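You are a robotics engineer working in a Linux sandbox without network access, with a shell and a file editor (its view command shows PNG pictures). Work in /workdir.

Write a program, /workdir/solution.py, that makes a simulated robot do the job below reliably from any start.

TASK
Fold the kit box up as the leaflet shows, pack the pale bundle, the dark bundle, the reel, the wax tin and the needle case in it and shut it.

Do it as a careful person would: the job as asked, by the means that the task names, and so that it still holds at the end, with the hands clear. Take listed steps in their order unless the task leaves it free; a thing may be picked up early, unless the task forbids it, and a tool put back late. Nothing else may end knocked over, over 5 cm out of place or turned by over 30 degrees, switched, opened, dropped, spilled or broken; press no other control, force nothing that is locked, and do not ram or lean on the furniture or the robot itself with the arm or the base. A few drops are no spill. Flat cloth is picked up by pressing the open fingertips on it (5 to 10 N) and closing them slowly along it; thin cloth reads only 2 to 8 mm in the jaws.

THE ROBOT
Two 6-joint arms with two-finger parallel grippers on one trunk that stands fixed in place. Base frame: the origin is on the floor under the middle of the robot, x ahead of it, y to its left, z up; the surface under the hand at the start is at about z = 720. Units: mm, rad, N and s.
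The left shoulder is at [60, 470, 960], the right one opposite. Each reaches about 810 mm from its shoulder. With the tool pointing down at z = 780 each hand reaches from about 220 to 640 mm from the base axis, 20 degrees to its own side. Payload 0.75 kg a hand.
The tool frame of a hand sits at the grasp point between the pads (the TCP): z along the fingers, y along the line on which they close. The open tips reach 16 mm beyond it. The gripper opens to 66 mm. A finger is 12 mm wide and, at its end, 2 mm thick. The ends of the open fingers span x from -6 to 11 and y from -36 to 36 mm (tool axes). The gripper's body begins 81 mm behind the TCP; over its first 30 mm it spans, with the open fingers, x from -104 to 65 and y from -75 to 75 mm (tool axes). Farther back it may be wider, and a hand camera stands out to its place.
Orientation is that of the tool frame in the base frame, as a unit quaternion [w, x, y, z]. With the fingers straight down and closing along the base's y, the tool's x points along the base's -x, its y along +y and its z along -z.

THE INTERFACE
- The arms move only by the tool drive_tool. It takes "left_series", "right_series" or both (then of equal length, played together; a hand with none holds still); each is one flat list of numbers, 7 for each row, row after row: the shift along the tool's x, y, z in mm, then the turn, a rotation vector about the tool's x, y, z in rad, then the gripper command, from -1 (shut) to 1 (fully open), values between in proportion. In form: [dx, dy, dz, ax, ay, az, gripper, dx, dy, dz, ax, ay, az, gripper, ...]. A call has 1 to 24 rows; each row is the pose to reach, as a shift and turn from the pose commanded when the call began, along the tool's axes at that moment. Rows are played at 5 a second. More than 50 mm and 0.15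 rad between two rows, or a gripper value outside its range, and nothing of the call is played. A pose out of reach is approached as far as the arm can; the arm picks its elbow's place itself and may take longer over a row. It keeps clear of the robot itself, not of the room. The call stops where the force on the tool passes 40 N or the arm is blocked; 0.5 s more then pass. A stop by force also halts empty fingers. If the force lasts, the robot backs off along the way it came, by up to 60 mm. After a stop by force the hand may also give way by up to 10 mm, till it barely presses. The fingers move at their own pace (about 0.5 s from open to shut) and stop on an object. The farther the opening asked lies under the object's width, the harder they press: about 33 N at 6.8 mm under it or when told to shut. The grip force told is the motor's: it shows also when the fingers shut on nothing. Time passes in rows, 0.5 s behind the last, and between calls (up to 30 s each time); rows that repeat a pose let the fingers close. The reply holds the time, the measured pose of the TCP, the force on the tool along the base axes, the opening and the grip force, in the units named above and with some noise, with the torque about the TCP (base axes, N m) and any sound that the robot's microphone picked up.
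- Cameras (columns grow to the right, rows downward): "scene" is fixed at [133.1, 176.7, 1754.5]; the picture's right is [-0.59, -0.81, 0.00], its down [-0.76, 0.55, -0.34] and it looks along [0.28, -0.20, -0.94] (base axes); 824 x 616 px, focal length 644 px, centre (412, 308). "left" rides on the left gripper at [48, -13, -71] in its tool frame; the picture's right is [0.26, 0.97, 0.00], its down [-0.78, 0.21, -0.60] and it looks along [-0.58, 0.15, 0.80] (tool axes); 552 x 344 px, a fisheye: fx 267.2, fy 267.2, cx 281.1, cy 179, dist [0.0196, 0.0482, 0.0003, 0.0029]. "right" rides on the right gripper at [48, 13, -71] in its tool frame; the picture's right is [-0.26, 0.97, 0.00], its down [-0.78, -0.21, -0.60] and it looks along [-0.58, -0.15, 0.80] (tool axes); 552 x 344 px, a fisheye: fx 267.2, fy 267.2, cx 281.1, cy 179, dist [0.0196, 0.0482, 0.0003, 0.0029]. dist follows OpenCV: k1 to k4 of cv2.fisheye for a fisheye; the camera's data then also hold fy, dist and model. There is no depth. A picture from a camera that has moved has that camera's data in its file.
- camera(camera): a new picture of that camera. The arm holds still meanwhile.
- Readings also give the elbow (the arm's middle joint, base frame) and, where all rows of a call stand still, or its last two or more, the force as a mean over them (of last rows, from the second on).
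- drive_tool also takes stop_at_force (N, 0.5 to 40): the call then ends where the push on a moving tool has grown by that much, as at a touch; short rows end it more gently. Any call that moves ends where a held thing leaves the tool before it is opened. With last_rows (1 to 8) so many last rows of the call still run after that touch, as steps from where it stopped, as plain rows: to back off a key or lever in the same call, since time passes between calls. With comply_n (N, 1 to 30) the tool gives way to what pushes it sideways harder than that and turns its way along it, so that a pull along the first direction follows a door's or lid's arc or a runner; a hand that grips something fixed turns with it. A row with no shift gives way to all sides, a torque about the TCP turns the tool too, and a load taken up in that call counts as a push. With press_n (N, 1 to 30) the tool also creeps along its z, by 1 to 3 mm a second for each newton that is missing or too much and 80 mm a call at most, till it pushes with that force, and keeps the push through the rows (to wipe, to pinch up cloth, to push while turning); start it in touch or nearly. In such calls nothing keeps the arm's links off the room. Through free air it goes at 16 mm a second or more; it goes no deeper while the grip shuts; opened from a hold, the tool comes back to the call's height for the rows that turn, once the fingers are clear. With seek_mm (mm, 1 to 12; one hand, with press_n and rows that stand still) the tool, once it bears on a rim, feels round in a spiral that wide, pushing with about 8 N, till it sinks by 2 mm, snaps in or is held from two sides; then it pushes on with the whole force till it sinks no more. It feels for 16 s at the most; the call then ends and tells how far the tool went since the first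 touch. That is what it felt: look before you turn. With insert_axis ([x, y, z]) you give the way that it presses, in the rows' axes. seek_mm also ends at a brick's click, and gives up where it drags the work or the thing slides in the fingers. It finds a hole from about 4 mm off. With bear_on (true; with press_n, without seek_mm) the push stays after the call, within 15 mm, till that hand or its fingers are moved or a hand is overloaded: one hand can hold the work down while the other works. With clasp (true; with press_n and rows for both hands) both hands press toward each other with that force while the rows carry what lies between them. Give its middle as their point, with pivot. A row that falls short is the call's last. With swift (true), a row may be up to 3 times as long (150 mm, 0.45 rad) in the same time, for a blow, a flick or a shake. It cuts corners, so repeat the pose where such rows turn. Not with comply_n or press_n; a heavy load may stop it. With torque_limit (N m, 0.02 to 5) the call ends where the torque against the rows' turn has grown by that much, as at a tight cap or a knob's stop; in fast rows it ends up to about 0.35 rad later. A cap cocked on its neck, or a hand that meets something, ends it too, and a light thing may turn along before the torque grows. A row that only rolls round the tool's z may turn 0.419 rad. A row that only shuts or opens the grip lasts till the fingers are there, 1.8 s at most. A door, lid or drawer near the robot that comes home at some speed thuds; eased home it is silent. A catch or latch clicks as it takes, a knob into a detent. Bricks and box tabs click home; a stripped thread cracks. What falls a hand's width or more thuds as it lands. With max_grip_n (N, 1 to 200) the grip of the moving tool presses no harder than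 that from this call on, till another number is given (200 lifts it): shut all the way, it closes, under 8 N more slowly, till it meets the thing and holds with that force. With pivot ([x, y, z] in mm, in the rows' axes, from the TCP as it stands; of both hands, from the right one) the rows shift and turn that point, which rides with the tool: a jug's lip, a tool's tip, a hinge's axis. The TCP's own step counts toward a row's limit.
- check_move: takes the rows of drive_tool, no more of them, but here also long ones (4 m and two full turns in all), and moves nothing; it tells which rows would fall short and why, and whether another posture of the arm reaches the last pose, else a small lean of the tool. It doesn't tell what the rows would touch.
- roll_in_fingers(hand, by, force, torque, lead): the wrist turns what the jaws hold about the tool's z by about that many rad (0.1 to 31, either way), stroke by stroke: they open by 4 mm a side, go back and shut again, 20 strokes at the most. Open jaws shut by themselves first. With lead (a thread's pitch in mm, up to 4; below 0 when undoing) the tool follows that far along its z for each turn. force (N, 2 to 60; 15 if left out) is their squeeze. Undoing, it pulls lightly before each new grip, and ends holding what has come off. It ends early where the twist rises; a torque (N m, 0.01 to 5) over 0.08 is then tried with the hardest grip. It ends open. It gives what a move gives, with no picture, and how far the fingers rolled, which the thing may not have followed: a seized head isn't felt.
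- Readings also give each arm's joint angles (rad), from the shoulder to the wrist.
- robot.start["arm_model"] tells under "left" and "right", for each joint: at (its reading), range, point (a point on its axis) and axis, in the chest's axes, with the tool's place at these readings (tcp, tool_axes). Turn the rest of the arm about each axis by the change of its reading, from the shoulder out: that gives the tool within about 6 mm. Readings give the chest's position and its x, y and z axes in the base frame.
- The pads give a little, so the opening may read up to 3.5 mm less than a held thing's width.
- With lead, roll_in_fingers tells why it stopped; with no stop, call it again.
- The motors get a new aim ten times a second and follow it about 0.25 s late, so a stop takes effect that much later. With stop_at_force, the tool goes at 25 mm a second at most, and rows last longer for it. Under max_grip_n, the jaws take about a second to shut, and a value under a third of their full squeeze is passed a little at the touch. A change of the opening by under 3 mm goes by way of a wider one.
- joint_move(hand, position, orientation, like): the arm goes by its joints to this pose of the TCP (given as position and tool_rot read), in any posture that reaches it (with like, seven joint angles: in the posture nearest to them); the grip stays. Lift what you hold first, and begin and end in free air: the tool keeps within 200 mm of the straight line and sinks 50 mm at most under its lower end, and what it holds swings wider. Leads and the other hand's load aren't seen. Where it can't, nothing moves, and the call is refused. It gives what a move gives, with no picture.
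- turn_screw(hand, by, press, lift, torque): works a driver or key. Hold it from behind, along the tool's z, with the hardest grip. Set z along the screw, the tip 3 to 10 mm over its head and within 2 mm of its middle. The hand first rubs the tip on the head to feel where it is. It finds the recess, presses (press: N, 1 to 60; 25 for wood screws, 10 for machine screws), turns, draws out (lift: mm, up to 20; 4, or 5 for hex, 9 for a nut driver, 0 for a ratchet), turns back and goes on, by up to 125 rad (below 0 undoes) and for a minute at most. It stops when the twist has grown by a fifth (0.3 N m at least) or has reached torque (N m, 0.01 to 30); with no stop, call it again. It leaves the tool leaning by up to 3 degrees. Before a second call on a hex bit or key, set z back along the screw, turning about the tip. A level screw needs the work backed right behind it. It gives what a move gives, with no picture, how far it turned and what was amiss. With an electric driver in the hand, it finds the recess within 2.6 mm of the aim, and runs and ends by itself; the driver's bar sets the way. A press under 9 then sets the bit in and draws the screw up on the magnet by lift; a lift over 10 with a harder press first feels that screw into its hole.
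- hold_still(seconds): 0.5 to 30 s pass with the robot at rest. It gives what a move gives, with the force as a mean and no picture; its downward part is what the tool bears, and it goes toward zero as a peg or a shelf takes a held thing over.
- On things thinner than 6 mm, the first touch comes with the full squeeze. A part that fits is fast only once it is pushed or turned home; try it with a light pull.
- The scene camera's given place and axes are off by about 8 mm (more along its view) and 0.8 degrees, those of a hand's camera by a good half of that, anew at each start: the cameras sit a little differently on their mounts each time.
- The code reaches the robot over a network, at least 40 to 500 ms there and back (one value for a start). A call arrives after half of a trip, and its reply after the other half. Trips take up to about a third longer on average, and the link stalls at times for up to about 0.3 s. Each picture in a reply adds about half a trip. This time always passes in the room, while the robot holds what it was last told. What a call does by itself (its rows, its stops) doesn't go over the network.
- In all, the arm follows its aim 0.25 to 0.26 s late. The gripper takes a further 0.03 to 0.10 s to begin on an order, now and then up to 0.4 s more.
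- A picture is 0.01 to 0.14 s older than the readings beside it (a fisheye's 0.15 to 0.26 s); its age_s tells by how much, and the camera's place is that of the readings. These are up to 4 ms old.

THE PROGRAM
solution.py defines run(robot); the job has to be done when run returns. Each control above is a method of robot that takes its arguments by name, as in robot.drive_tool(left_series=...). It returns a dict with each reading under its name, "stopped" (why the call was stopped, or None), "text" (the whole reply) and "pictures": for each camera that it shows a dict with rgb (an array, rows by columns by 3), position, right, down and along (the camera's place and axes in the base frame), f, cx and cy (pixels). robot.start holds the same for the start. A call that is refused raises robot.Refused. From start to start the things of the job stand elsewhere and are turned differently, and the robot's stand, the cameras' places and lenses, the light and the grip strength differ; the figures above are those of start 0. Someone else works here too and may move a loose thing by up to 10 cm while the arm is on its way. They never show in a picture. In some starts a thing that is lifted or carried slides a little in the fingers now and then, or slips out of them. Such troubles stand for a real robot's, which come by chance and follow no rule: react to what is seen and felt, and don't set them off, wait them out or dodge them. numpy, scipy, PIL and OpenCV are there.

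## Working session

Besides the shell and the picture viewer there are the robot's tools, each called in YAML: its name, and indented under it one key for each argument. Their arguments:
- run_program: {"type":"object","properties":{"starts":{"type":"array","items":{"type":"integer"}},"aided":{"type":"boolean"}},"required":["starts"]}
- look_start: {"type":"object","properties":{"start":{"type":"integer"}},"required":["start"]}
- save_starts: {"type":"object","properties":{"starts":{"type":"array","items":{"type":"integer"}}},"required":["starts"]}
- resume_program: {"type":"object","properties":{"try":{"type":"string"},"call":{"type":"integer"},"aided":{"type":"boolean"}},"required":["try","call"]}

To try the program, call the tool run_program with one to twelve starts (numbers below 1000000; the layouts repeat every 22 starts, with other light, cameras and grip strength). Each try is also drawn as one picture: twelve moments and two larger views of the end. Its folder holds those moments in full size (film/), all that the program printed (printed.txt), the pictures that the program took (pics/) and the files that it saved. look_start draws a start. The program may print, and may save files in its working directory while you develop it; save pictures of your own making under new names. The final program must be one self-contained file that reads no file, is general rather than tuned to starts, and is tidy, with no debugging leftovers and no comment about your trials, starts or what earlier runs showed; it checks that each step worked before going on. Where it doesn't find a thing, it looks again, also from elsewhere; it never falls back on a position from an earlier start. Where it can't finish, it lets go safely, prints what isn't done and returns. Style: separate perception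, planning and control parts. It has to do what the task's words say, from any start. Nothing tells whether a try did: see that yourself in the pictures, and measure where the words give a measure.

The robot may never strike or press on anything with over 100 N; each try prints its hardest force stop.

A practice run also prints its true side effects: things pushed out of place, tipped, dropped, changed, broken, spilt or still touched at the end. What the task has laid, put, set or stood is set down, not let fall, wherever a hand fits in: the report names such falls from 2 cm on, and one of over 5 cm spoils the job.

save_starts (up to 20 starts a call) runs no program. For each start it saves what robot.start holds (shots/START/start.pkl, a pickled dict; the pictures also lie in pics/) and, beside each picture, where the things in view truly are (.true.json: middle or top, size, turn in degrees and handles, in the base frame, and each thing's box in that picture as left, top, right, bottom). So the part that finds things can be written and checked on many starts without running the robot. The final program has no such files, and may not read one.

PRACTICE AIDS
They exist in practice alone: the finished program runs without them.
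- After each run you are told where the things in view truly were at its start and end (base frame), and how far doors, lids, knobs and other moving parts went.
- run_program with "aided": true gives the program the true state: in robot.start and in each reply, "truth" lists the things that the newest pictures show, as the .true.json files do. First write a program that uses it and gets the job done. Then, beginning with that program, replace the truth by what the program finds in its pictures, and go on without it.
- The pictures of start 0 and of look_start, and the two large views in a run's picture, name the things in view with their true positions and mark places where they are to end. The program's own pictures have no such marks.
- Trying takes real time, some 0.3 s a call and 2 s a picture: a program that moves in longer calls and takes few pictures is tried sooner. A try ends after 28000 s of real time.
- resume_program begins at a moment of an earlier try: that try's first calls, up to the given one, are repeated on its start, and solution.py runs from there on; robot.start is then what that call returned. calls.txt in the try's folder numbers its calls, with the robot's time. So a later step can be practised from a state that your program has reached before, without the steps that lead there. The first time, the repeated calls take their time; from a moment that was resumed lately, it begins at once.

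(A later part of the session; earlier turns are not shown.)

```bash
cd /workdir; cat src/10_geometry* src/20_card* src/25_things*
```

```text
"""Fold the kit box as its leaflet shows, pack the five things and shut it.

Units are mm, N and degrees unless a name says otherwise; joint angles are in rad.
Poses are 4 x 4 matrices.
"""
import copy
import itertools
from collections import Counter, namedtuple

import cv2
import numpy as np
from scipy.spatial.transform import Rotation


# ======================================================================================
# Geometry
# ======================================================================================

TABLE = 720.0
HANDS = ("left", "right")
EX, EY, EZ = np.eye(3)


class Setback(Exception):
    """A step went otherwise than planned; it may be tried again."""


class Trouble(Exception):
    """A step did not work and cannot be put right."""


def other(hand):
    return HANDS[hand == "left"]


def vec(*values):
    return np.array(values, float)


def unit(v):
    v = np.asarray(v, float)
    return v / (np.linalg.norm(v, axis=-1, keepdims=True) + 1e-12)


def sind(degrees):
    return np.sin(np.radians(degrees))


def cosd(degrees):
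    return np.cos(np.radians(degrees))


def wrap(degrees, period=360.0):
    return (degrees + period / 2) % period - period / 2


def spin(rotation_vector):
    return cv2.Rodrigues(np.asarray(rotation_vector, float))[0]


def turn(axis, degrees):
    return spin(unit(axis) * np.radians(degrees))


def rotation_vector(rotation):
    return Rotation.from_matrix(rotation).as_rotvec()


def pose(rotation=np.eye(3), position=(0, 0, 0)):
    result = np.eye(4)
    result[:3, :3], result[:3, 3] = rotation, position
    return result


def turn_about(point, axis, degrees):
    rotation = turn(axis, degrees)
    return pose(rotation, point - rotation @ point)


def shifted(transform, shift):
    return pose(position=shift) @ transform


def raised(transform, height):
    return shifted(transform, height * EZ)


def backed(tool, distance):
    return shifted(tool, -distance * tool[:3, 2])


def part_of(step, share):
    return pose(spin(rotation_vector(step[:3, :3]) * share), step[:3, 3] * share)


def nudge(six):
    """Pose of a shift (first three numbers) and a turn in degrees (last three)."""
    return pose(spin(np.radians(six[3:])), six[:3])


def carry(transform, points):
    return np.asarray(points, float) @ transform[:3, :3].T + transform[:3, 3]


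def inverse(transform):
    return np.linalg.inv(transform)


def twists(transform):
    """Motions (columns: speed at the origin, turn) of a frame per mm along and per degree about its axes."""
    axes, origin = transform[:3, :3], transform[:3, 3]
    turns = np.radians(axes)
    return np.block([[axes, np.cross(origin, turns.T).T], [np.zeros((3, 3)), turns]])


def on_table(place):
    """Pose of something that lies on the table at (x, y, yaw)."""
    return pose(turn(EZ, place[2]), (place[0], place[1], TABLE))


def place_change(start, end):
    return np.r_[end[:2] - start[:2], wrap(end[2] - start[2])]
# ======================================================================================
# The card: its panels as they lie flat (x across, y toward the lid, origin under the floor's middle)
# ======================================================================================

THICK = 2.5
SIDE_X, SIDE_END, WALL_Y, WALL = 81.5, 83.2, 86.6, 51.2
RIDGE, INNER = 6.9, 49.0
LID_X, LID, WING, FLAP = 77.0, 162.8, 43.5, 42.0
LID_Y = WALL_Y + WALL
SIGNS = (-1, 1)

Panel = namedtuple("Panel", "parent hinge outward outline")


def _panels():
    def whole(half):
        return half + [(-x, y) for x, y in reversed(half)]

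    top, inner, tip = -LID_Y, -LID_Y - RIDGE, LID_Y + LID
    panels = {
        "floor": (None, (0, 0), (0, 1), whole([(SIDE_X, -WALL_Y), (SIDE_X, WALL_Y)])),
        "front": ("floor", (0, -WALL_Y), (0, -1), whole([(83.5, top), (83.5, -WALL_Y)])),
        "ridge": ("front", (0, top), (0, -1), whole([(79.3, inner), (79.3, top)])),
        "inner": ("ridge", (0, inner), (0, -1), whole([(76, inner - INNER), (79.3, inner)])),
        "back": ("floor", (0, WALL_Y), (0, 1), whole([(SIDE_X, WALL_Y), (SIDE_X, LID_Y)])),
        "lid": ("back", (0, LID_Y), (0, 1), whole([(LID_X, LID_Y), (LID_X, tip)])),
        "flap": ("lid", (0, tip), (0, 1), whole([(73, tip), (60.3, tip + FLAP)])),
    }
    for s in SIGNS:
        pairs = {
            "side": ("floor", (SIDE_X, 0), (1, 0),
                     [(SIDE_X, -SIDE_END), (133, -SIDE_END), (133, SIDE_END), (SIDE_X, SIDE_END)]),
            "front ear": (("side", s), (108, -SIDE_END), (0, -1),
                          [(85, -142.5), (120.3, -142.5), (131.5, -123), (131.5, -SIDE_END), (85, -SIDE_END)]),
            "back ear": (("side", s), (108, SIDE_END), (0, 1),
                         [(85, SIDE_END), (131.5, SIDE_END), (131.5, 121), (120, 141), (85, 141)]),
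            "wing": ("lid", (LID_X, 220), (1, 0),
                     [(LID_X, 143), (91, 149), (104, 163), (120.5, 190), (120.5, 275), (LID_X, 292.5)]),
            "tab": ("inner", (45, inner - INNER), (0, -1),
                    [(30, -196.4), (59, -196.4), (61, inner - INNER), (28, inner - INNER)]),
        }
        for name, (parent, hinge, outward, outline) in pairs.items():
            panels[name, s] = (parent, (s * hinge[0], hinge[1]), (s * outward[0], outward[1]),
                               [(s * x, y) for x, y in outline[::s]])
    return {name: Panel(parent, vec(*hinge, THICK / 2), vec(*outward, 0), np.array(outline, float))
            for name, (parent, hinge, outward, outline) in panels.items()}


PANELS = _panels()
SIDES, WINGS = ([(name, s) for s in SIGNS] for name in ("side", "wing"))
EARS = list(itertools.product(("front ear", "back ear"), SIGNS))
FRONT, BACK = ["front", "ridge", "inner"], ["back", "lid"]


def _rim(panel, step=5.0):
    """Points along a panel's outline, with the outward direction at each."""
    points, normals = [], []
    for a, b in zip(panel.outline, np.roll(panel.outline, -1, axis=0)):
        length = np.linalg.norm(b - a)
        if length > 12:
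            along = (b - a) / length
            for distance in np.linspace(3, length - 3, int(length / step)):
                points.append((*(a + along * distance), THICK / 2))
                normals.append((along[1], -along[0], 0))
    return np.array(points), np.array(normals)


RIMS = {name: _rim(panel) for name, panel in PANELS.items()}


class Box:
    """Where the card lies (x, y, yaw) and how far each panel is folded."""

    def __init__(self, place, folds=()):
        self.place = np.array(place, float)
        self.folds = dict.fromkeys(PANELS, 0.0)
        self.folds.update(folds)

    def folded(self, folds):
        return Box(self.place, {**self.folds, **folds})

    def frames(self):
        """Each panel's transform from flat card coordinates to the room."""
        frames = {None: on_table(self.place)}
        for name, panel in PANELS.items():
            frames[name] = frames[panel.parent] @ turn_about(panel.hinge, np.cross(panel.outward, EZ), self.folds[name])
        del frames[None]
        return frames

    def first_hit(self, eye, points, frames=None):
        """Distance from the eye to the card along the ray through each point; inf where it misses."""
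        nearest = np.full(len(points), np.inf)
        rays = unit(points - eye)
        for name, frame in (frames or self.frames()).items():
            start, local = carry(inverse(frame), eye), rays @ frame[:3, :3]
            distance = (THICK / 2 - start[2]) / np.where(abs(local[:, 2]) < 1e-6, 1e-6, local[:, 2])
            spot = start[:2] + local[:, :2] * distance[:, None]
            outline = PANELS[name].outline
            edges, offsets = np.roll(outline, -1, axis=0) - outline, spot[:, None] - outline
            inside = (edges[:, 0] * offsets[..., 1] >= edges[:, 1] * offsets[..., 0]).all(1) & (distance > 0)
            nearest = np.where(inside, np.minimum(nearest, distance), nearest)
        return nearest

    def distance(self, points, names=PANELS):
        """Distance of each point from these panels."""
        nearest, frames = np.full(len(points), np.inf), self.frames()
        for name in names:
            local, outline = carry(inverse(frames[name]), points), PANELS[name].outline
            edges, offsets = np.roll(outline, -1, axis=0) - outline, local[:, None, :2] - outline
            inside = (edges[:, 0] * offsets[..., 1] >= edges[:, 1] * offsets[..., 0]).all(1)
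            shares = np.clip((offsets * edges).sum(2) / (edges * edges).sum(1), 0, 1)
            beside = np.where(inside, 0, np.linalg.norm(offsets - shares[..., None] * edges, axis=2).min(1))
            nearest = np.minimum(nearest, np.hypot(beside, local[:, 2] - THICK / 2) - THICK / 2)
        return nearest

    def standing(self):
        return [name for name, frame in self.frames().items() if frame[2, 2] < cosd(20)]

    def latched(self):
        return min(self.folds[name] for name in FRONT) > 72

    def edge(self, chain, folds=(), back=0.0):
        """A point `back` mm from the middle of the free edge of a chain of panels, if they had these folds."""
        y = back - LID_Y - RIDGE - INNER if chain == FRONT else LID_Y + LID + THICK / 2 - back
        return carry(self.folded(dict(zip(chain, folds))).frames()[chain[-1]], vec(0, y, 0))

    def local(self, points):
        return carry(inverse(on_table(self.place)), points)

    def point(self, x, y, z=0.0):
        return carry(on_table(self.place), vec(x, y, z))

    def way(self, x, y, z=0.0):
        return turn(EZ, self.place[2]) @ vec(x, y, z)


class Crease:
    """A panel's hinge. Angles count from `out`, where the panel points when flat, toward `up`."""

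    YIELD, KEPT, STRENGTH = 11.0, 0.6, 0.7

    def __init__(self, box, name):
        panel = PANELS[name]
        frame = box.frames()[panel.parent]
        self.origin, self.out, self.up = carry(frame, panel.hinge), frame[:3, :3] @ panel.outward, frame[:3, 2]
        self.name, self.along, self.rest = name, np.cross(self.out, self.up), box.folds[name]
        self.length = np.ptp(panel.outline @ np.cross(panel.outward, EZ)[:2])
        self.reach = ((panel.outline - panel.hinge[:2]) @ panel.outward[:2]).max()

    def ray(self, angle):
        return cosd(angle) * self.out + sind(angle) * self.up

    def at(self, angle, radius):
        return self.origin + radius * self.ray(angle)

    def moment(self, angle):
        """N mm that it takes to hold the panel at this angle."""
        farthest = max(angle, self.overfold_for(max(self.rest, 0)))
        share = (angle - self.rest_after(farthest)) / (farthest - self.rest_after(farthest))
        return self.STRENGTH * self.length * (1 + 0.004 * farthest) * max(0.0, share)

    @classmethod
    def rest_after(cls, angle):
        """Where a panel springs back to from this angle."""
        return cls.KEPT * max(0.0, angle - cls.YIELD)

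    @classmethod
    def overfold_for(cls, rest):
        return rest / cls.KEPT + cls.YIELD
# ======================================================================================
# The things to pack, and the leaflet
# ======================================================================================

Kind = namedtuple("Kind", "length width height slot")
KINDS = {
    "pale bundle": Kind(51, 25, 25, (42, 42)),
    "dark bundle": Kind(51, 25, 25, (-42, 42)),
    "reel": Kind(48, 48, 24, (33, -25)),
    "wax tin": Kind(46, 46, 21, (-33, -25)),
    "needle case": Kind(75, 22, 18, (0, 31)),
}


class Thing:
    """A thing that lies at (x, y, yaw), `base` over the table; its length runs along its own x."""

    def __init__(self, name, place, base=0.0):
        self.name, self.kind, self.place, self.base = name, KINDS[name], np.array(place, float), base
        self.round = self.kind.length == self.kind.width

    def frame(self):
        return raised(on_table(self.place), self.base)

    def rim(self, step=6.0):
        """Points round its foot, in its own frame, with the outward direction at each."""
        length, width = self.kind.length / 2, self.kind.width / 2
        if self.round:
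            angles = np.linspace(0, 360, int(2 * np.pi * width / step), endpoint=False)
            normals = np.c_[cosd(angles), sind(angles), 0 * angles]
            return width * normals, normals
        rows = [(normal * depth + np.cross(EZ, normal) * along, normal)
                for normal, depth, half in ((EX, length, width), (-EX, length, width), (EY, width, length), (-EY, width, length))
                for along in np.linspace(2 - half, half - 2, 1 + int(2 * half / step))]
        return tuple(np.array(column) for column in zip(*rows))

    def footprint(self):
        return carry(self.frame(), self.rim()[0])

    def beside(self, points):
        """How far each point lies outside the thing, seen from above; negative inside."""
        local = abs(carry(inverse(self.frame()), points)[..., :2])
        if self.round:
            return np.linalg.norm(local, axis=-1) - self.kind.width / 2
        over = local - (self.kind.length / 2, self.kind.width / 2)
        return np.linalg.norm(np.maximum(over, 0), axis=-1) + np.minimum(over.max(-1), 0)

    def distance(self, points):
        above = np.maximum(points[:, 2] - TABLE - self.base - self.kind.height, 0)
        return np.hypot(np.maximum(self.beside(points), 0), above)


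class Leaflet:
    """A board that leans back from a line on the table."""

    LEAN, HEIGHT = 18.0, 300.0

    def __init__(self, right, left):
        along = unit(vec(*(left - right), 0))
        self.width = np.linalg.norm(left - right)
        self.frame = pose(np.c_[np.cross(along, EZ), along, EZ] @ turn(EY, self.LEAN), (*right, TABLE))

    def distance(self, points):
        x, y, z = carry(inverse(self.frame), points).T
        return np.linalg.norm(np.maximum([-x, abs(y - self.width / 2) - self.width / 2, z - self.HEIGHT], 0), axis=0)
```

```bash
cd /workdir; cat src/30_arm* src/60_plan*
```

```text
# ======================================================================================
# The arms: kinematics, and how the true arm differs from its readings
# ======================================================================================

TIP = vec(3.5, 0.0, 16.0)
OPEN, FINGER_BALLS = 66.0, 36
USED_JOINTS = [0, 1, 3, 4, 5, 6]


def reported_pose(reply, hand):
    w, x, y, z = reply[hand + "_tool_rot"]
    return pose(Rotation.from_quat([x, y, z, w]).as_matrix(), reply[hand + "_position"])


def aim(direction, closing, point, at=TIP):
    """Tool pose with the fingers along `direction`, closing along `closing`, and the tool's point `at` on `point`."""
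    z = unit(direction)
    y = unit(closing - z * (z @ closing))
    axes = np.stack([np.cross(y, z), y, z], axis=1)
    return pose(axes, point - axes @ at)


def camera_pose(picture):
    axes = np.stack([picture["right"], picture["down"], picture["along"]], axis=1)
    return pose(Rotation.from_matrix(axes).as_matrix(), picture["position"])


def hand_balls(side):
    """Balls (x, y, z, radius) that cover the shut hand, and how each moves along y per mm of opening."""
    balls = []
    for s in SIGNS:
        for depth, count in ((2, 3), (7, 3), (14, 3), (24, 3), (37, 2), (54, 2), (76, 2)):
            radius = 1.5 + 0.165 * depth
            balls += [(x, s * (0.09 * depth + radius - 0.5), 16 - depth, radius, s / 2)
                      for x in np.linspace(radius - 1.25 - 0.36 * min(depth, 60), 8.25 + 0.2 * depth - radius, count)]
    balls += [(x, y, -96, 16, 0) for x in (-10, 10) for y in np.linspace(-64, 64, 7)]
    balls += [(0, 0, z, 31, 0) for z in (-125, -150, -175, -200)]
    balls += [(x, y, z, 17, 0) for x, z in ((-90, -108), (-72, -118), (-97, -122), (-45, -125)) for y in (-11, 11)]
    balls += [(54, -13 * side, -78, 13, 0), (36, -13 * side, -92, 12, 0)]
    return np.array(balls)[:, :4], np.array(balls)[:, 4:] * (0, 1, 0, 0)


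class Arm:
    """Joints: heading, lean of the upper arm from upright, bend of the elbow, and the wrist's roll, pitch and spin.

    `errors` holds the joints' zero errors (degrees), then a nudge of the shoulder and one of the camera's mount.
    """

    SPREAD = vec(1, 1, 1, 2.5, 2.5, 3, 6, 6, 5, 0.4, 0.4, 0.4, 4, 4, 4, 0.5, 0.5, 0.5)
    TOOL_AXES = pose(np.array([[0, 0, 1], [0, 1, 0], [-1, 0, 0]]))
    LOW = vec(-3.0, -1.55, 0.25, -2.95, 0.2, -2.95)
    HIGH = vec(3.0, 1.36, 2.8, 2.95, 2.1, 2.95)
    MASSES = ((1, (0, 0, 208), 0.79), (2, (105, 0, 0), 0.32), (3, (-48, 0, 0), 0.41), (4, (47, 0, 0), 0.115),
              (5, (90, 0, 15), 0.7))

    def __init__(self, hand, start):
        model = start["arm_model"][hand]
        points = np.array(model["point"])[USED_JOINTS]
        self.side = 1 if hand == "left" else -1
        self.shoulder = points[1] + start["chest position"]
        self.upper, self.fore, self.hand = (np.linalg.norm(a - b) for a, b in (
            (points[2], points[1]), (points[4], points[2]), (points[4], model["tcp"])))
        self.mount = inverse(reported_pose(start, hand)) @ camera_pose(start["pictures"][hand])
        self.errors = np.zeros(18)
        self.balls, self.spread = hand_balls(self.side)

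    def links(self, q):
        """Frames at the six joints and at the tool, as the robot believes them."""
        steps = ((EZ, q[0], self.shoulder), (EY, q[1], 0 * EX), (EY, q[2] - np.pi / 2, self.upper * EZ),
                 (EX, q[3], self.fore * EX), (EY, q[4], 0 * EX), (EX, q[5], 0 * EX))
        frames = list(itertools.accumulate((pose(spin(axis * angle), shift) for axis, angle, shift in steps), np.matmul))
        return frames + [frames[-1] @ pose(position=self.hand * EX) @ self.TOOL_AXES]

    @staticmethod
    def joint_axes(frames):
        return np.array([frame[:3, k] for frame, k in zip(frames, (2, 1, 1, 0, 1, 0))])

    def solve(self, tool, near=None):
        """Joint angles for a believed tool pose; the wrist's pitch is positive unless `near` is closer to its twin."""
        wrist = tool[:3, 3] - self.hand * tool[:3, 2] - self.shoulder
        span = np.linalg.norm(wrist)
        lift, bend = np.arccos(np.clip([
            (self.upper ** 2 + span ** 2 - self.fore ** 2) / (2 * self.upper * span),
            (span ** 2 - self.upper ** 2 - self.fore ** 2) / (2 * self.upper * self.fore)], -1, 1))
        heading, lean = np.arctan2(wrist[1], wrist[0]), np.arccos(wrist[2] / span) - lift
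        m = (spin(EZ * heading) @ spin(EY * (lean + bend - np.pi / 2))).T @ tool[:3, :3] @ self.TOOL_AXES[:3, :3].T
        q = vec(heading, lean, bend, np.arctan2(m[1, 0], -m[2, 0]), np.arccos(np.clip(m[0, 0], -1, 1)),
                np.arctan2(m[0, 1], m[0, 2]))
        if near is None:
            return q
        twins = np.array([q, q * [1, 1, 1, 1, -1, 1] + [0, 0, 0, np.pi, 0, np.pi]])
        twins = near + wrap(twins - near, 2 * np.pi)
        return twins[np.argmin(abs(twins - near).sum(1))]

    def seat(self):
        return pose(position=self.shoulder) @ nudge(self.errors[6:12]) @ pose(position=-self.shoulder)

    def true_links(self, q):
        seat = self.seat()
        return [seat @ frame for frame in self.links(q + np.radians(self.errors[:6]))]

    def true_tool(self, q):
        return self.true_links(q)[-1]

    def true_mount(self):
        return pose(position=self.errors[12:15]) @ self.mount @ nudge(np.r_[0, 0, 0, self.errors[15:]])

    def joints_for(self, tool, near=None):
        """The readings at which the true tool has this pose."""
        zero = np.radians(self.errors[:6])
        return self.solve(inverse(self.seat()) @ tool, None if near is None else near + zero) - zero

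    def margin(self, q):
        """How far (rad) the nearest joint is from the end of its comfortable range."""
        return min((q - self.LOW).min(), (self.HIGH - q).min())

    def body(self, q, opening):
        """Balls (x, y, z, radius) that cover the hand and the forearm."""
        frames, balls = self.true_links(q), self.balls + opening * self.spread
        forearm = np.linspace(frames[4][:3, 3], frames[2][:3, 3], 9)[1:]
        return np.r_[np.c_[carry(frames[-1], balls[:, :3]), balls[:, 3]], np.c_[forearm, np.full(8, 32)]]

    def torques(self, frames, point, force):
        """Joint torques (N m) of a force at a point of the hand."""
        levers = point - np.array([frame[:3, 3] for frame in frames[:6]])
        return (np.cross(levers, force) * self.joint_axes(frames)).sum(1) / 1000

    def weight(self, frames):
        """Joint torques of the arm's own weight."""
        total = np.zeros(6)
        for link, offset, mass in self.MASSES:
            total[:link + 1] += self.torques(frames, carry(frames[link], offset), -9.81 * mass * EZ)[:link + 1]
        return total

    def true_camera(self, reported):
        """True pose of the hand's camera from the reported one, and its motion per unit of each error."""
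        frames = self.true_links(self.solve(reported @ inverse(self.mount)))
        camera = frames[-1] @ self.true_mount()
        turns = np.radians(self.joint_axes(frames))
        joints = np.r_[np.cross([frame[:3, 3] for frame in frames[:6]], turns).T, turns.T]
        seat = twists(pose(position=frames[0][:3, 3]))
        return camera, np.c_[joints, seat, twists(frames[-1])[:, :3], twists(camera)[:, 3:]]


class SceneCamera:
    SPREAD = vec(8, 8, 14, 0.8, 0.8, 0.8)

    def __init__(self):
        self.errors = np.zeros(6)

    def true_camera(self, reported):
        camera = reported @ nudge(self.errors)
        return camera, twists(camera)


# ======================================================================================
# Planning: ways through the room
# ======================================================================================

NO_PUSH = np.zeros(3)
Step = namedtuple("Step", "tool push opening pace", defaults=(NO_PUSH, None, 25.0))


class Room:
    """What the arms have to keep clear of. The fingers may touch the card, save for the `spared` panels."""

    def __init__(self):
        self.box, self.things, self.spared = None, {}, ()
        self.leaflet = Leaflet(vec(585, -600), vec(585, 600))

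    def clearance(self, balls):
        x, _, z, radius = balls.T
        gaps = [z - TABLE - 25, np.hypot(np.maximum(x - 175, 0), np.maximum(z - 840, 0)), self.leaflet.distance(balls[:, :3])]
        if self.box:
            gaps.append(self.box.distance(balls[:, :3]))
        return np.min(gaps, axis=0) - radius

    def finger_clearance(self, balls):
        points = balls[:, :3]
        gaps = [self.box.distance(points, self.spared), self.leaflet.distance(points)]
        return np.min(gaps + [thing.distance(points) for thing in self.things.values()], axis=0) - balls[:, 3]

    def sparing(self, panels, but=None):
        """This room with these panels spared, and without the thing named `but`."""
        room = copy.copy(self)
        room.spared, room.things = list(panels), {name: thing for name, thing in self.things.items() if name != but}
        return room


def gap_between(balls, others):
    gaps = np.linalg.norm(balls[:, None, :3] - others[:, :3], axis=2) - others[:, 3]
    return gaps.min(1) - balls[:, 3]


def resting_posture(arm):
    return arm.joints_for(aim(-EZ, EY, vec(330, 380 * arm.side, 930)))


def plan_route(arm, start, end, opening, room, others, enough=22.0):
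    """Postures that lead from `start` to `end`, over and round what is in the way."""
    def clearance(postures):
        balls = np.concatenate([arm.body(q, opening) for q in postures])
        return min(room.clearance(balls).min(), gap_between(balls, others).min())

    def lifted(q, lift):
        return q - vec(0, lift, 0, 0, 0, 0)

    rest, lifts = resting_posture(arm), (0.1, 0.2, 0.35)
    routes = ([[end]] + [[lifted((start + end) / 2, lift), end] for lift in lifts]
              + [[lifted(start, lift), lifted(end, lift), end] for lift in lifts]
              + [[rest, end]] + [[lifted(start, lift), rest, lifted(end, lift), end] for lift in lifts])
    wanted, gaps = min(enough, clearance([start, end]) - 1), []
    for route in routes:
        gaps.append(clearance(np.concatenate([np.linspace(a, b, 2 + int(abs(a - b).max() / 0.12))
                                              for a, b in zip([start] + route, route)])))
        if gaps[-1] >= wanted:
            break
    return routes[int(np.argmax(gaps))]


def calibration_postures(arm, box, start, count=13):
    """Varied postures that show the flat card to a hand's camera, ordered into a short tour from `start`."""
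    random, card = np.random.default_rng(0), on_table(box.place)
    postures = []
    for _ in range(6000):
        tip = carry(card, random.uniform((-120, -190, 60), (120, 300, 170)))
        tilt = turn(EX, random.uniform(-40, 40)) @ turn(EY, random.uniform(-40, 40)) @ turn(EZ, random.uniform(-180, 180))
        tool = aim(-tilt[:, 2], tilt[:, 1], tip)
        eye, ray = carry(tool, arm.mount[:3, 3]), tool[:3, :3] @ vec(-0.35, 0, 0.93)
        spot = carry(inverse(card), eye + ray * (TABLE - eye[2]) / ray[2])
        body = carry(tool, vec(0, 0, -110))
        if (280 < tip[0] < 540 and 270 < body[0] < 500 and arm.side * body[1] > -150
                and ray[2] < -0.5 and abs(spot[0]) < 90 and -130 < spot[1] < 260):
            q = arm.joints_for(tool)
            if arm.margin(q) > 0.2 and abs(q[3]) < 1.5 and abs(q[5]) < 2.6:
                postures.append(q)
        if len(postures) == 12 * count:
            break
    postures = np.array(postures)
    scaled = postures / postures.std(0)
    chosen = [int(np.argmin(abs(postures - start).sum(1)))]
    while len(chosen) < count:
        chosen.append(int(np.linalg.norm(scaled[:, None] - scaled[chosen], axis=2).min(1).argmax()))
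    tour = [chosen.pop(0)]
    while chosen:
        tour.append(chosen.pop(int(abs(postures[chosen] - postures[tour[-1]]).max(1).argmin())))
    return postures[tour]


def in_sight(arm, tool, points):
    """Which points the hand's camera shows past the open fingers."""
    camera, fingers = tool @ arm.true_mount(), (arm.balls + OPEN * arm.spread)[:FINGER_BALLS]
    rays, balls = unit(carry(inverse(camera), points)), carry(inverse(arm.true_mount()), fingers[:, :3])
    sideways, downward = (unit(rays[:, :2]) * np.degrees(np.arccos(rays[:, 2:]))).T
    hidden = (np.linalg.norm(np.cross(rays[:, None], balls), axis=2) < fingers[:, 3] + 2).any(1)
    return (abs(sideways) < 54) & (abs(downward + 1.5) < 32) & ~hidden & (rays @ camera[2, :3] < -0.55)


def viewing_posture(arm, room, eyes, target, points):
    """The posture, with the camera at one of the `eyes` and turned toward `target`, that shows most of the points."""
    best = (-np.inf, None, None)
    for eye, roll, pitch in itertools.product(eyes, range(0, 360, 30), (5, 20)):
        axes = aim(target - eye, EY, eye)[:3, :3] @ turn(EZ, roll) @ turn(EX, -pitch)
        tool = pose(axes, eye) @ inverse(arm.true_mount())
        q = arm.joints_for(tool)
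        score = min(150 * arm.margin(q), 30) - 3 * abs(q[3]) - 2 * abs(q[5])
        if score + 100 > best[0] and arm.margin(q) > 0.05:
            seen = in_sight(arm, tool, points)
            score += 100 * seen.mean()
            if score > best[0]:
                score -= 3 * max(0.0, 40 - room.clearance(arm.body(q, OPEN)).min())
                best = max(best, (score, q, seen), key=lambda entry: entry[0])
    if best[1] is None:
        raise Setback("no posture shows the place")
    return best[1:]


def survey_posture(arm, room, front):
    """A posture that shows the card's front part or its lid's part."""
    box, frames = room.box, room.box.frames()
    names = (["floor"] + FRONT + SIDES + EARS) if front else (["floor", "flap"] + BACK + WINGS + EARS[2:])
    points = np.concatenate([carry(frames[name], RIMS[name][0][::5]) for name in names])
    target = (points.min(0) + points.max(0)) / 2
    near = box.local(target)[1] + (-1 if front else 1) * vec(20, 80)
    eyes = [box.point(x, y, z) for x in (-45, 0, 45) for y in near for z in (270, 320)]
    return viewing_posture(arm, room, eyes, target, points)[0]


def search_postures(arm, room, count, random):
    """Postures that between them show the table on the arm's side."""
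    points = table_grid((250, 770), (100, 580), 40).reshape(-1, 3) * (1, arm.side, 1)
    for _ in range(count):
        target = points[random.permutation(len(points))[:30]].mean(0)
        eyes = [vec(np.clip(target[0] + x, 330, 560), target[1] + y, TABLE + 310) for x in (-70, 0) for y in (-50, 50)]
        posture, seen = viewing_posture(arm, room, eyes, target, points)
        yield posture
        points = points[~seen]
        if len(points) < 4:
            return
```

```bash
cd /workdir; cat src/65_strokes* src/67_carry*
```

```text
# ======================================================================================
# Planning: the hands' poses and strokes on the card
# ======================================================================================

TIP_HALF, PAD_SLOPE = 4.75, 5.0
Style = namedtuple("Style", "lean flip")
STYLES = [Style(lean, flip) for lean in range(-40, 41, 5) for flip in SIGNS]


def finger_pose(style, direction, closing, point, offset=0.0):
    """Tool pose with the fingers along `direction`, but leaning about `closing` and turned round as the style says.

    The fingertips' foremost corners lie on a line through `point`, which is `offset` from their middle along `closing`.
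    """
    fingers = turn(closing, style.lean) @ direction
    corner = TIP_HALF * np.sign(style.lean) * np.cross(fingers, closing)
    return aim(fingers, style.flip * closing, point - offset * closing - corner)


def stroke_body(arm, steps):
    return np.concatenate([arm.body(arm.joints_for(step.tool), step.opening or 0.0) for step in steps])


def comfort(arm, steps, room, others=None):
    """How well a stroke suits an arm: about the least room (mm) that its joints and its body have left."""
    steps = [steps[0]._replace(tool=raised(steps[0].tool, 60))] + steps[:-1:1 + len(steps) // 4] + steps[-1:]
    postures = np.array([arm.joints_for(step.tool) for step in steps])
    joints = 150 * min(arm.margin(q) for q in postures) - 100 * (abs(np.diff(postures, axis=0)).max() > 2)
    if joints < -20:
        return joints - 100
    bodies = np.array([arm.body(q, step.opening or 0.0) for q, step in zip(postures, steps)])
    rooms = [joints, room.clearance(bodies[:, FINGER_BALLS:].reshape(-1, 4)).min() + 10]
    rooms.append(2 * room.finger_clearance(bodies[:, :FINGER_BALLS].reshape(-1, 4)).min())
    if others is not None:
        rooms.append(gap_between(bodies.reshape(-1, 4), others).min() - 30)
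    return -10 * np.log(np.exp(-np.array(rooms + [60]) / 10).sum()) - abs(postures[:, 5]).max()


def easiest(arm, room, plan, styles=STYLES, others=None):
    """The style in which the stroke `plan(style)` suits the arm best."""
    return max(styles, key=lambda style: comfort(arm, plan(style), room, others))


def easiest_step(arm, room, steps, others=None):
    return easiest(arm, room, lambda step: [step], steps, others)


def pressing_poses(arm, point):
    """Poses in which the shut fingers stand on a point."""
    ahead, poses = np.degrees(np.arctan2(*(point - arm.shoulder)[1::-1])), []
    for heading, lean, twist in itertools.product((-45, -20, 0, 25), (10, 22, 34, 44), range(-135, 136, 45)):
        axes = turn(EZ, ahead + arm.side * heading) @ turn(EY, -lean) @ turn(EZ, twist)
        tool = aim(-axes[:, 2], axes[:, 1], point)
        poses.append(raised(tool, TIP_HALF * abs(tool[2, 0]) + 2 * abs(tool[2, 1])))
    return [Step(tool, opening=0.0) for tool in poses]


CLAMPED = 88.0


def clamping_poses(wall, foot):
    """Poses in which the jaws take a wall between them, with their tips on the floor at its foot."""
    return [Step(finger_pose(style, -wall.ray(CLAMPED), wall.ray(CLAMPED - 90), foot), opening=50.0) for style in STYLES]


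FORK_TILT, PRELOAD, LIFT = 6.0, 11.0, 42.0


def fork_step(style, crease, point, push=NO_PUSH, opening=OPEN, pace=7):
    """The open hand, tilted outward a little, with the tip of its outer pad on `point`."""
    tool = finger_pose(style, -crease.ray(90 - FORK_TILT), crease.ray(-FORK_TILT), point, opening / 2)
    return Step(tool, push, opening, pace)


def hook_step(style, crease, edge, gap, height, push=NO_PUSH):
    """The outer pad stands `gap` outside a panel's edge, its tip `height` over the table."""
    return fork_step(style, crease, vec(*edge[:2], TABLE + height) + gap * crease.out, push, pace=4)


def lift_steps(style, crease, preload):
    """The outer pad carries a panel's edge up by friction."""
    return [fork_step(style, crease, crease.at(angle, crease.reach) - THICK / 2 * crease.ray(angle + 90),
                      crease.moment(angle) / crease.reach * crease.ray(angle + 90)
                      - preload * (1 - angle / 100) * crease.ray(angle)) for angle in np.linspace(0, LIFT, 5)[1:]]


def sweep_step(style, crease, angle):
    """The outer pad holds the panel at this angle: first by its edge, later by its face."""
    overlap = crease.reach * np.interp(angle, (20, 70, 120, 150), (0.22, 0.29, 0.29, 0.22))
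    pad, face = 90 - FORK_TILT - PAD_SLOPE, crease.ray(angle + 90)
    point = crease.at(angle, crease.reach) - overlap * crease.ray(max(angle, pad)) - THICK / 2 * face
    point[2] = max(point[2], TABLE + 2)
    lever = crease.reach - (overlap if angle > pad else 0)
    push = crease.moment(angle) / lever * face - np.interp(angle, (40, 80), (4, 2)) * crease.ray(angle)
    return fork_step(style, crease, point, push, np.interp(angle, (45, 115), (OPEN, 26)))


def ear_steps(style, box, name, overfold):
    """The inner finger takes an ear round its crease; then the jaws squeeze it against the side wall."""
    crease, radius = Crease(box, name), 36.0
    inward, side = unit(crease.up * (1, 1, 0)), Crease(box, PANELS[name].parent)
    hinge = crease.origin + side.ray(side.rest) * 2

    def step(along, inside, push=NO_PUSH, opening=None):
        opening = np.clip(inside + 24, 8, OPEN) if opening is None else opening
        point = hinge + along * crease.out + inside * inward
        return Step(finger_pose(style, -EZ, inward, point, opening / 2), push, opening, 8)

    def round_to(angle, force):
        way = cosd(angle) * inward - sind(angle) * crease.out
        return step(radius * cosd(angle), radius * sind(angle), force * way)

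    first = crease.rest - 38
    circle = [round_to(angle, crease.moment(angle + 10) / radius) for angle in np.linspace(first, 135, 9)]
    gap = 45 * np.tan(np.radians(180 - overfold)) + 1.5
    squeeze = [step(-radius, gap + 8, opening=gap + 16), step(-radius, gap, opening=gap), step(-radius, gap, opening=gap)]
    return circle, squeeze, [round_to(angle, 0) for angle in (135, 110, 85, 60)]


def front_lift_steps(style, box):
    """The outer pad carries the front's free edge up by friction."""
    crease, rows = Crease(box, "front"), ((4, 3, 1), (9, 6, 3), (15, 10, 5), (23, 14, 7), (38, 19, 9))
    return [fork_step(style, crease, edge, preload * unit(crease.origin - edge) + 1.5 * EZ)
            for edge, preload in zip((box.edge(FRONT, folds) for folds in rows), (11, 10, 8, 6, 4))]


def front_rise_steps(style, box):
    """The outer pad pushes the front along till its wall stands."""
    crease, rows = Crease(box, "front"), ((22, 12, 5), (40, 17, 7), (58, 20, 8), (74, 24, 9), (86, 30, 11))
    return [fork_step(style, crease, box.edge(FRONT, folds) - 16 * crease.ray(max(sum(folds), 79)),
                      -2 * crease.out, OPEN if folds[0] < 50 else 30.0, 14)
            for folds in rows if folds[0] > crease.rest + 5]


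def flap_steps(style, box):
    """The jaws take the flap, which leans outward, and lift the lid by it."""
    def step(back, lid, direction, radius=20, opening=0.0):
        flap, angle = Crease(box.folded({"back": back, "lid": lid}), "flap"), direction - back - lid
        tool = finger_pose(style, -flap.ray(angle), flap.ray(angle - 90), flap.at(angle, radius))
        return Step(tool, min(0.03 * back, 1) * EZ, opening, 12)

    first = box.folds["back"], box.folds["lid"], max(sum(box.folds[name] for name in ("back", "lid", "flap")), 58)
    table = ((5, 2, 74), (12, 8, 85), (22, 12, 95), (34, 14, 103), (46, 15, 108), (55, 15, 110), (63, 15, 111))
    return [step(*first, 55, 34.0), step(*first, 20, 34.0), step(*first)] + [step(*row) for row in table if row[0] > first[0]]


ROLL_PIVOT = vec(1.8 - WALL_Y, WALL + THICK / 2)


def round_ridge(radius, angle):
    """Place (y, z) at this distance from the top of the upright front wall, `angle` from upright toward the inside."""
    return ROLL_PIVOT + radius * vec(sind(angle), cosd(angle))


def roll_step(style, box, place, tilt, push, sink):
    """The open hand with its inner fingertip at a place (y, z) in the box."""
    axes, inward = turn(box.way(1, 0), tilt), box.way(0, 1)
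    tool = finger_pose(style, -axes @ EZ, axes @ inward, box.point(0, *place), OPEN / 2)
    return Step(tool, push * inward - sink * EZ, OPEN, 7)


def roll_up_steps(style, box):
    """The inner finger stands the front wall up and leans the inner wall over; sliding toward the ridge spares the ears."""
    start = box.local(box.edge(FRONT, back=14))[1:] - (20, 0)
    rows = ((47, -35, 1, 0), (45, 8, 1, 0), (42, 43, 0, 1), (39.5, 66, 0, 2))
    return [roll_step(style, box, start, 18, 0, 0)] + [
        roll_step(style, box, round_ridge(radius, angle), 18, push, sink) for radius, angle, push, sink in rows]


def roll_down_steps(style, box, radius):
    """The finger takes the inner wall past the ears and goes down along it to its edge."""
    rows = ((round_ridge(radius - 3, 83), 18, 0, 3), (round_ridge(radius - 4.5, 100), 16, 0, 4),
            (round_ridge(radius - 4.5, 124), 10, -1, 4), ((-61, 22), 2, -2, 4), ((-61, 10), -4, -2, 3),
            ((-61, THICK), -4, -2, 4))
    return [roll_step(style, box, *row) for row in rows]


def roll_home_steps(style, box):
    """The finger pushes the inner wall's edge along the floor till the tabs drop into their slots."""
    rows = ((-63, 3.5, 6), (-70, 4, 11), (-76, 4.5, 12), (-79.4, 4.5, 12), (-79.4, 4.5, 6))
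    return [roll_step(style, box, (y, z), -4, -push, 0) for y, z, push in rows]


def ridge_poses(box, outward=0):
    """Poses in which the shut fingertips stand across the ridge."""
    point = box.point(0, 3.5 - WALL_Y, WALL + THICK)
    return [Step(aim(box.way(sind(lean), sind(outward), -cosd(lean) * cosd(outward)), box.way(flip, 0), point), opening=0.0)
            for lean in range(-30, 31, 10) for flip in SIGNS]


RAISING = ((20, 4), (32, 8), (46, 10), (62, 12), (76, 14), (88, 18), (90, 30), (90, 43), (90, 53))


def lid_step(style, box, folds, force=1.5):
    """The shut fingers hold the lid at these folds: from under its edge at first, later by its face."""
    (heading, twist), angle = style, sum(folds)
    lean = np.interp(angle, (20, 90, 180), (46, 40, 33))
    axes = turn(EZ, box.place[2] + heading - 90) @ turn(EY, -lean) @ turn(EZ, twist)
    contact, face = max(angle, 115 - lean), box.way(0, -sind(angle), cosd(angle))
    point = box.edge(BACK, folds) - np.interp(angle, (70, 135), (28, 80)) * box.way(0, cosd(contact), sind(contact))
    tool = aim(-axes[:, 2], axes[:, 1], point)
    return Step(shifted(tool, -TIP_HALF * abs(tool[:3, 0] @ face) * face), force * face, 0.0, 12)


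def raising_steps(style, box):
    now = vec(box.folds["back"], box.folds["lid"])
    return [lid_step(style, box, folds) for folds in [now - (5, 0)] + [row for row in RAISING if sum(row) > now.sum() + 4]]


def tucking_poses(box):
    """Poses on the ridge's inner edge in which the fingers' side slopes steeply into the box."""
    poses = []
    for side, outward in ((1, 22), (-1, 31)):
        poses += [step._replace(tool=shifted(step.tool, box.way(0, 3.8, TIP_HALF * sind(outward))))
                  for step in ridge_poses(box, outward) if side * step.tool[:3, 0] @ box.way(0, 1) > 0]
    return poses


SHUTTING_STYLES = list(itertools.product((-30, -15, 0, 15, 30), range(-180, 180, 45)))
# ======================================================================================
# Planning: where things go, and how they are carried there
# ======================================================================================

Transfer = namedtuple("Transfer", "ease hold width start change goal")
GRIP_HEIGHT, INSIDE = 8.0, 70.0


def work_places(box):
    """Where the card has to lie for both hands to reach its walls, and where for its lid."""
    yaw = 0.0 if abs(wrap(box.place[2])) < 90 else 180.0
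    return vec(400, 0, yaw), vec(390, -75 * cosd(yaw), yaw)


def spare_room(box, points):
    """How far points on the table lie outside the space that the card, and the fingers round it, will need."""
    first, second = work_places(box)
    places = [box.place, second] if box.latched() else [box.place, first, second]
    gaps = [Box(a + share * place_change(a, b), box.folds).distance(points) - 10
            for a, b in zip(places, places[1:]) for share in np.linspace(0, 1, 6)]
    gaps.append(Box(second, box.folds).distance(points, ["flap"] + WINGS) - 30)
    if not box.latched():
        gaps.append(Box(first, box.folds).distance(points, FRONT + SIDES + EARS) - 30)
    return np.min(gaps, axis=0)


def is_packed(box, thing):
    return abs(box.local(thing.footprint())[:, :2]).max() < INSIDE + 8 and box.latched()


def hand_for(thing):
    return "left" if thing.place[1] > 0 else "right"


def parking_places(arm, room, thing, is_bare):
    """The thing, turned in several ways, at near spots that are bare, out of the way and easy to reach."""
    step = 6.0
    grid = table_grid((220, 660), sorted((80 * arm.side, 680 * arm.side)), step)
    points, patch = grid.reshape(-1, 3), table_grid((-42, 43), (-42, 43), step)
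    gaps = np.minimum(spare_room(Box(room.box.place), points) + 18, room.sparing((), thing.name).finger_clearance(
        np.c_[points, np.zeros(len(points))])).reshape(grid.shape[:2])
    bare = np.pad(is_bare(grid), 1).astype(np.uint8)
    gaps = np.minimum(gaps, step * cv2.distanceTransform(bare, cv2.DIST_L2, 3)[1:-1, 1:-1] + 10).astype(np.float32)
    reach, way = (np.linalg.norm(grid[..., :2] - centre[:2], axis=2) for centre in (arm.shoulder, thing.place))
    spots = []
    for yaw in range(0, 180, 30):
        outline = (Thing(thing.name, (0, 0, yaw)).beside(patch) < step / 2).astype(np.uint8)
        rooms = np.min([cv2.erode(gaps, outline), (560 - reach) / 2, reach - 230, np.full(reach.shape, 34)], axis=0)
        best = np.unravel_index(np.argmax(rooms - 0.03 * way), rooms.shape)
        spots.append((rooms[best], (*grid[best][:2], yaw)))
    needed = max(16, max(spots)[0] - 6)
    if max(spots)[0] < needed:
        raise Setback(f"no bare spot for the {thing.name}")
    return [Thing(thing.name, vec(*place) + (0, 0, more)) for gap, place in spots if gap >= needed for more in (0, 180)]


def packing_places(room, thing):
    """The thing at its own place in the box or, if that is taken, at the freest others."""
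    box, others = room.box, room.sparing((), thing.name).things.values()

    def at(x, y, yaw):
        return Thing(thing.name, (*box.point(x, y)[:2], box.place[2] + yaw), THICK)

    def gap(candidate):
        rim = candidate.footprint()
        return min([INSIDE + 4 - abs(box.local(rim)[:, :2]).max()] + [packed.beside(rim).min() for packed in others]
                   + [candidate.beside(vec(*packed.place[:2], 0)) for packed in others])

    x, y = np.sign(cosd(box.place[2])) * vec(*thing.kind.slot)
    spots = [(x + dx, y + dy, 90) for dx, dy in ((0, 0), (4, 0), (-4, 0), (0, 4), (0, -4)) if gap(at(x + dx, y + dy, 90)) > 2]
    if not spots:
        spots = sorted(itertools.product(range(-54, 55, 6), range(-54, 55, 6), (0, 90)), key=lambda spot: -gap(at(*spot)))[:5]
    return [at(x, y, yaw + more) for x, y, yaw in spots for more in range(0, 360, 45 if thing.round else 180)]


def holding_poses(kind):
    """Tool poses, in a thing's own frame, in which the jaws can take it, with the width that they take."""
    ways = [(EY, kind.width)] + [(EX, kind.length)] * (kind.width < kind.length < OPEN - 10)
    return [(aim(turn(closing, lean) @ -EZ, flip * closing, GRIP_HEIGHT * EZ), width)
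            for closing, width in ways for lean in (-45, -35, -25, -15, 0, 15, 25, 35, 45) for flip in SIGNS]


def carried_frames(transfer, step=15.0):
    count = 2 + int((np.linalg.norm(transfer.change[:2]) + abs(transfer.change[2])) / step)
    return [raised(on_table(transfer.start.place + share * transfer.change), transfer.goal.base)
            for share in np.linspace(0, 1, count)]


def plan_transfer(arm, room, thing, goals):
    """The easiest way to take a thing and to set it down as one of the goals."""
    room, transfers = room.sparing(room.box.standing(), thing.name), []
    starts = [Thing(thing.name, (*thing.place[:2], yaw), thing.base) for yaw in range(0, 180, 20)] if thing.round else [thing]
    for hold, width in holding_poses(thing.kind):
        takes = [comfort(arm, [Step(backed(start.frame() @ hold, back), opening=min(width + 24, OPEN)) for back in (70, 0)], room)
                 for start in starts]
        if max(takes) > -15:
            puts = [comfort(arm, [Step(goal.frame() @ hold, opening=width + 5)], room) for goal in goals]
            transfers += [Transfer(-8 * np.logaddexp(-take / 8, -put / 8) - 0.1 * width, hold, width, start,
                                   place_change(start.place, goal.place), goal)
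                          for take, start in zip(takes, starts) for put, goal in zip(puts, goals)]
    best = Transfer(-np.inf, *[None] * 5)
    for transfer in sorted(transfers, key=lambda transfer: -transfer.ease)[:150]:
        if transfer.ease <= best.ease:
            break
        postures = np.array([arm.joints_for(raised(frame @ transfer.hold, 70)) for frame in carried_frames(transfer, 60)])
        ease = min(transfer.ease, *(150 * arm.margin(q) + 5 for q in postures)) - 100 * (abs(np.diff(postures, axis=0)).max() > 2)
        best = max(best, transfer._replace(ease=ease), key=lambda transfer: transfer.ease)
    return best


def carrying_steps(arm, room, transfer):
    """Carry a thing as low as clears the other things and the card."""
    frames, heights, needed = carried_frames(transfer), np.arange(36, 190, 6), []
    for frame in frames:
        load = np.c_[carry(frame, transfer.start.rim(12)[0]), np.zeros(len(transfer.start.rim(12)[0]))]
        balls = np.r_[arm.body(arm.joints_for(frame @ transfer.hold), transfer.width)[:-8], load]
        points = (balls[:, :3] + heights[:, None, None] * EZ).reshape(-1, 3)
        gaps = (room.box.distance(points, room.box.standing()).reshape(len(heights), -1) - balls[:, 3]).min(1)
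        needed.append(max([heights[0], *(heights[gaps < 8] + 6)]))
    needed = np.max([needed, needed[1:] + needed[-1:], needed[:1] + needed[:-1]], axis=0)
    needed = np.minimum(np.maximum.accumulate(needed), np.maximum.accumulate(needed[::-1])[::-1])
    return [Step(raised(frame @ transfer.hold, height), pace=20) for frame, height in zip(frames, needed)]
```

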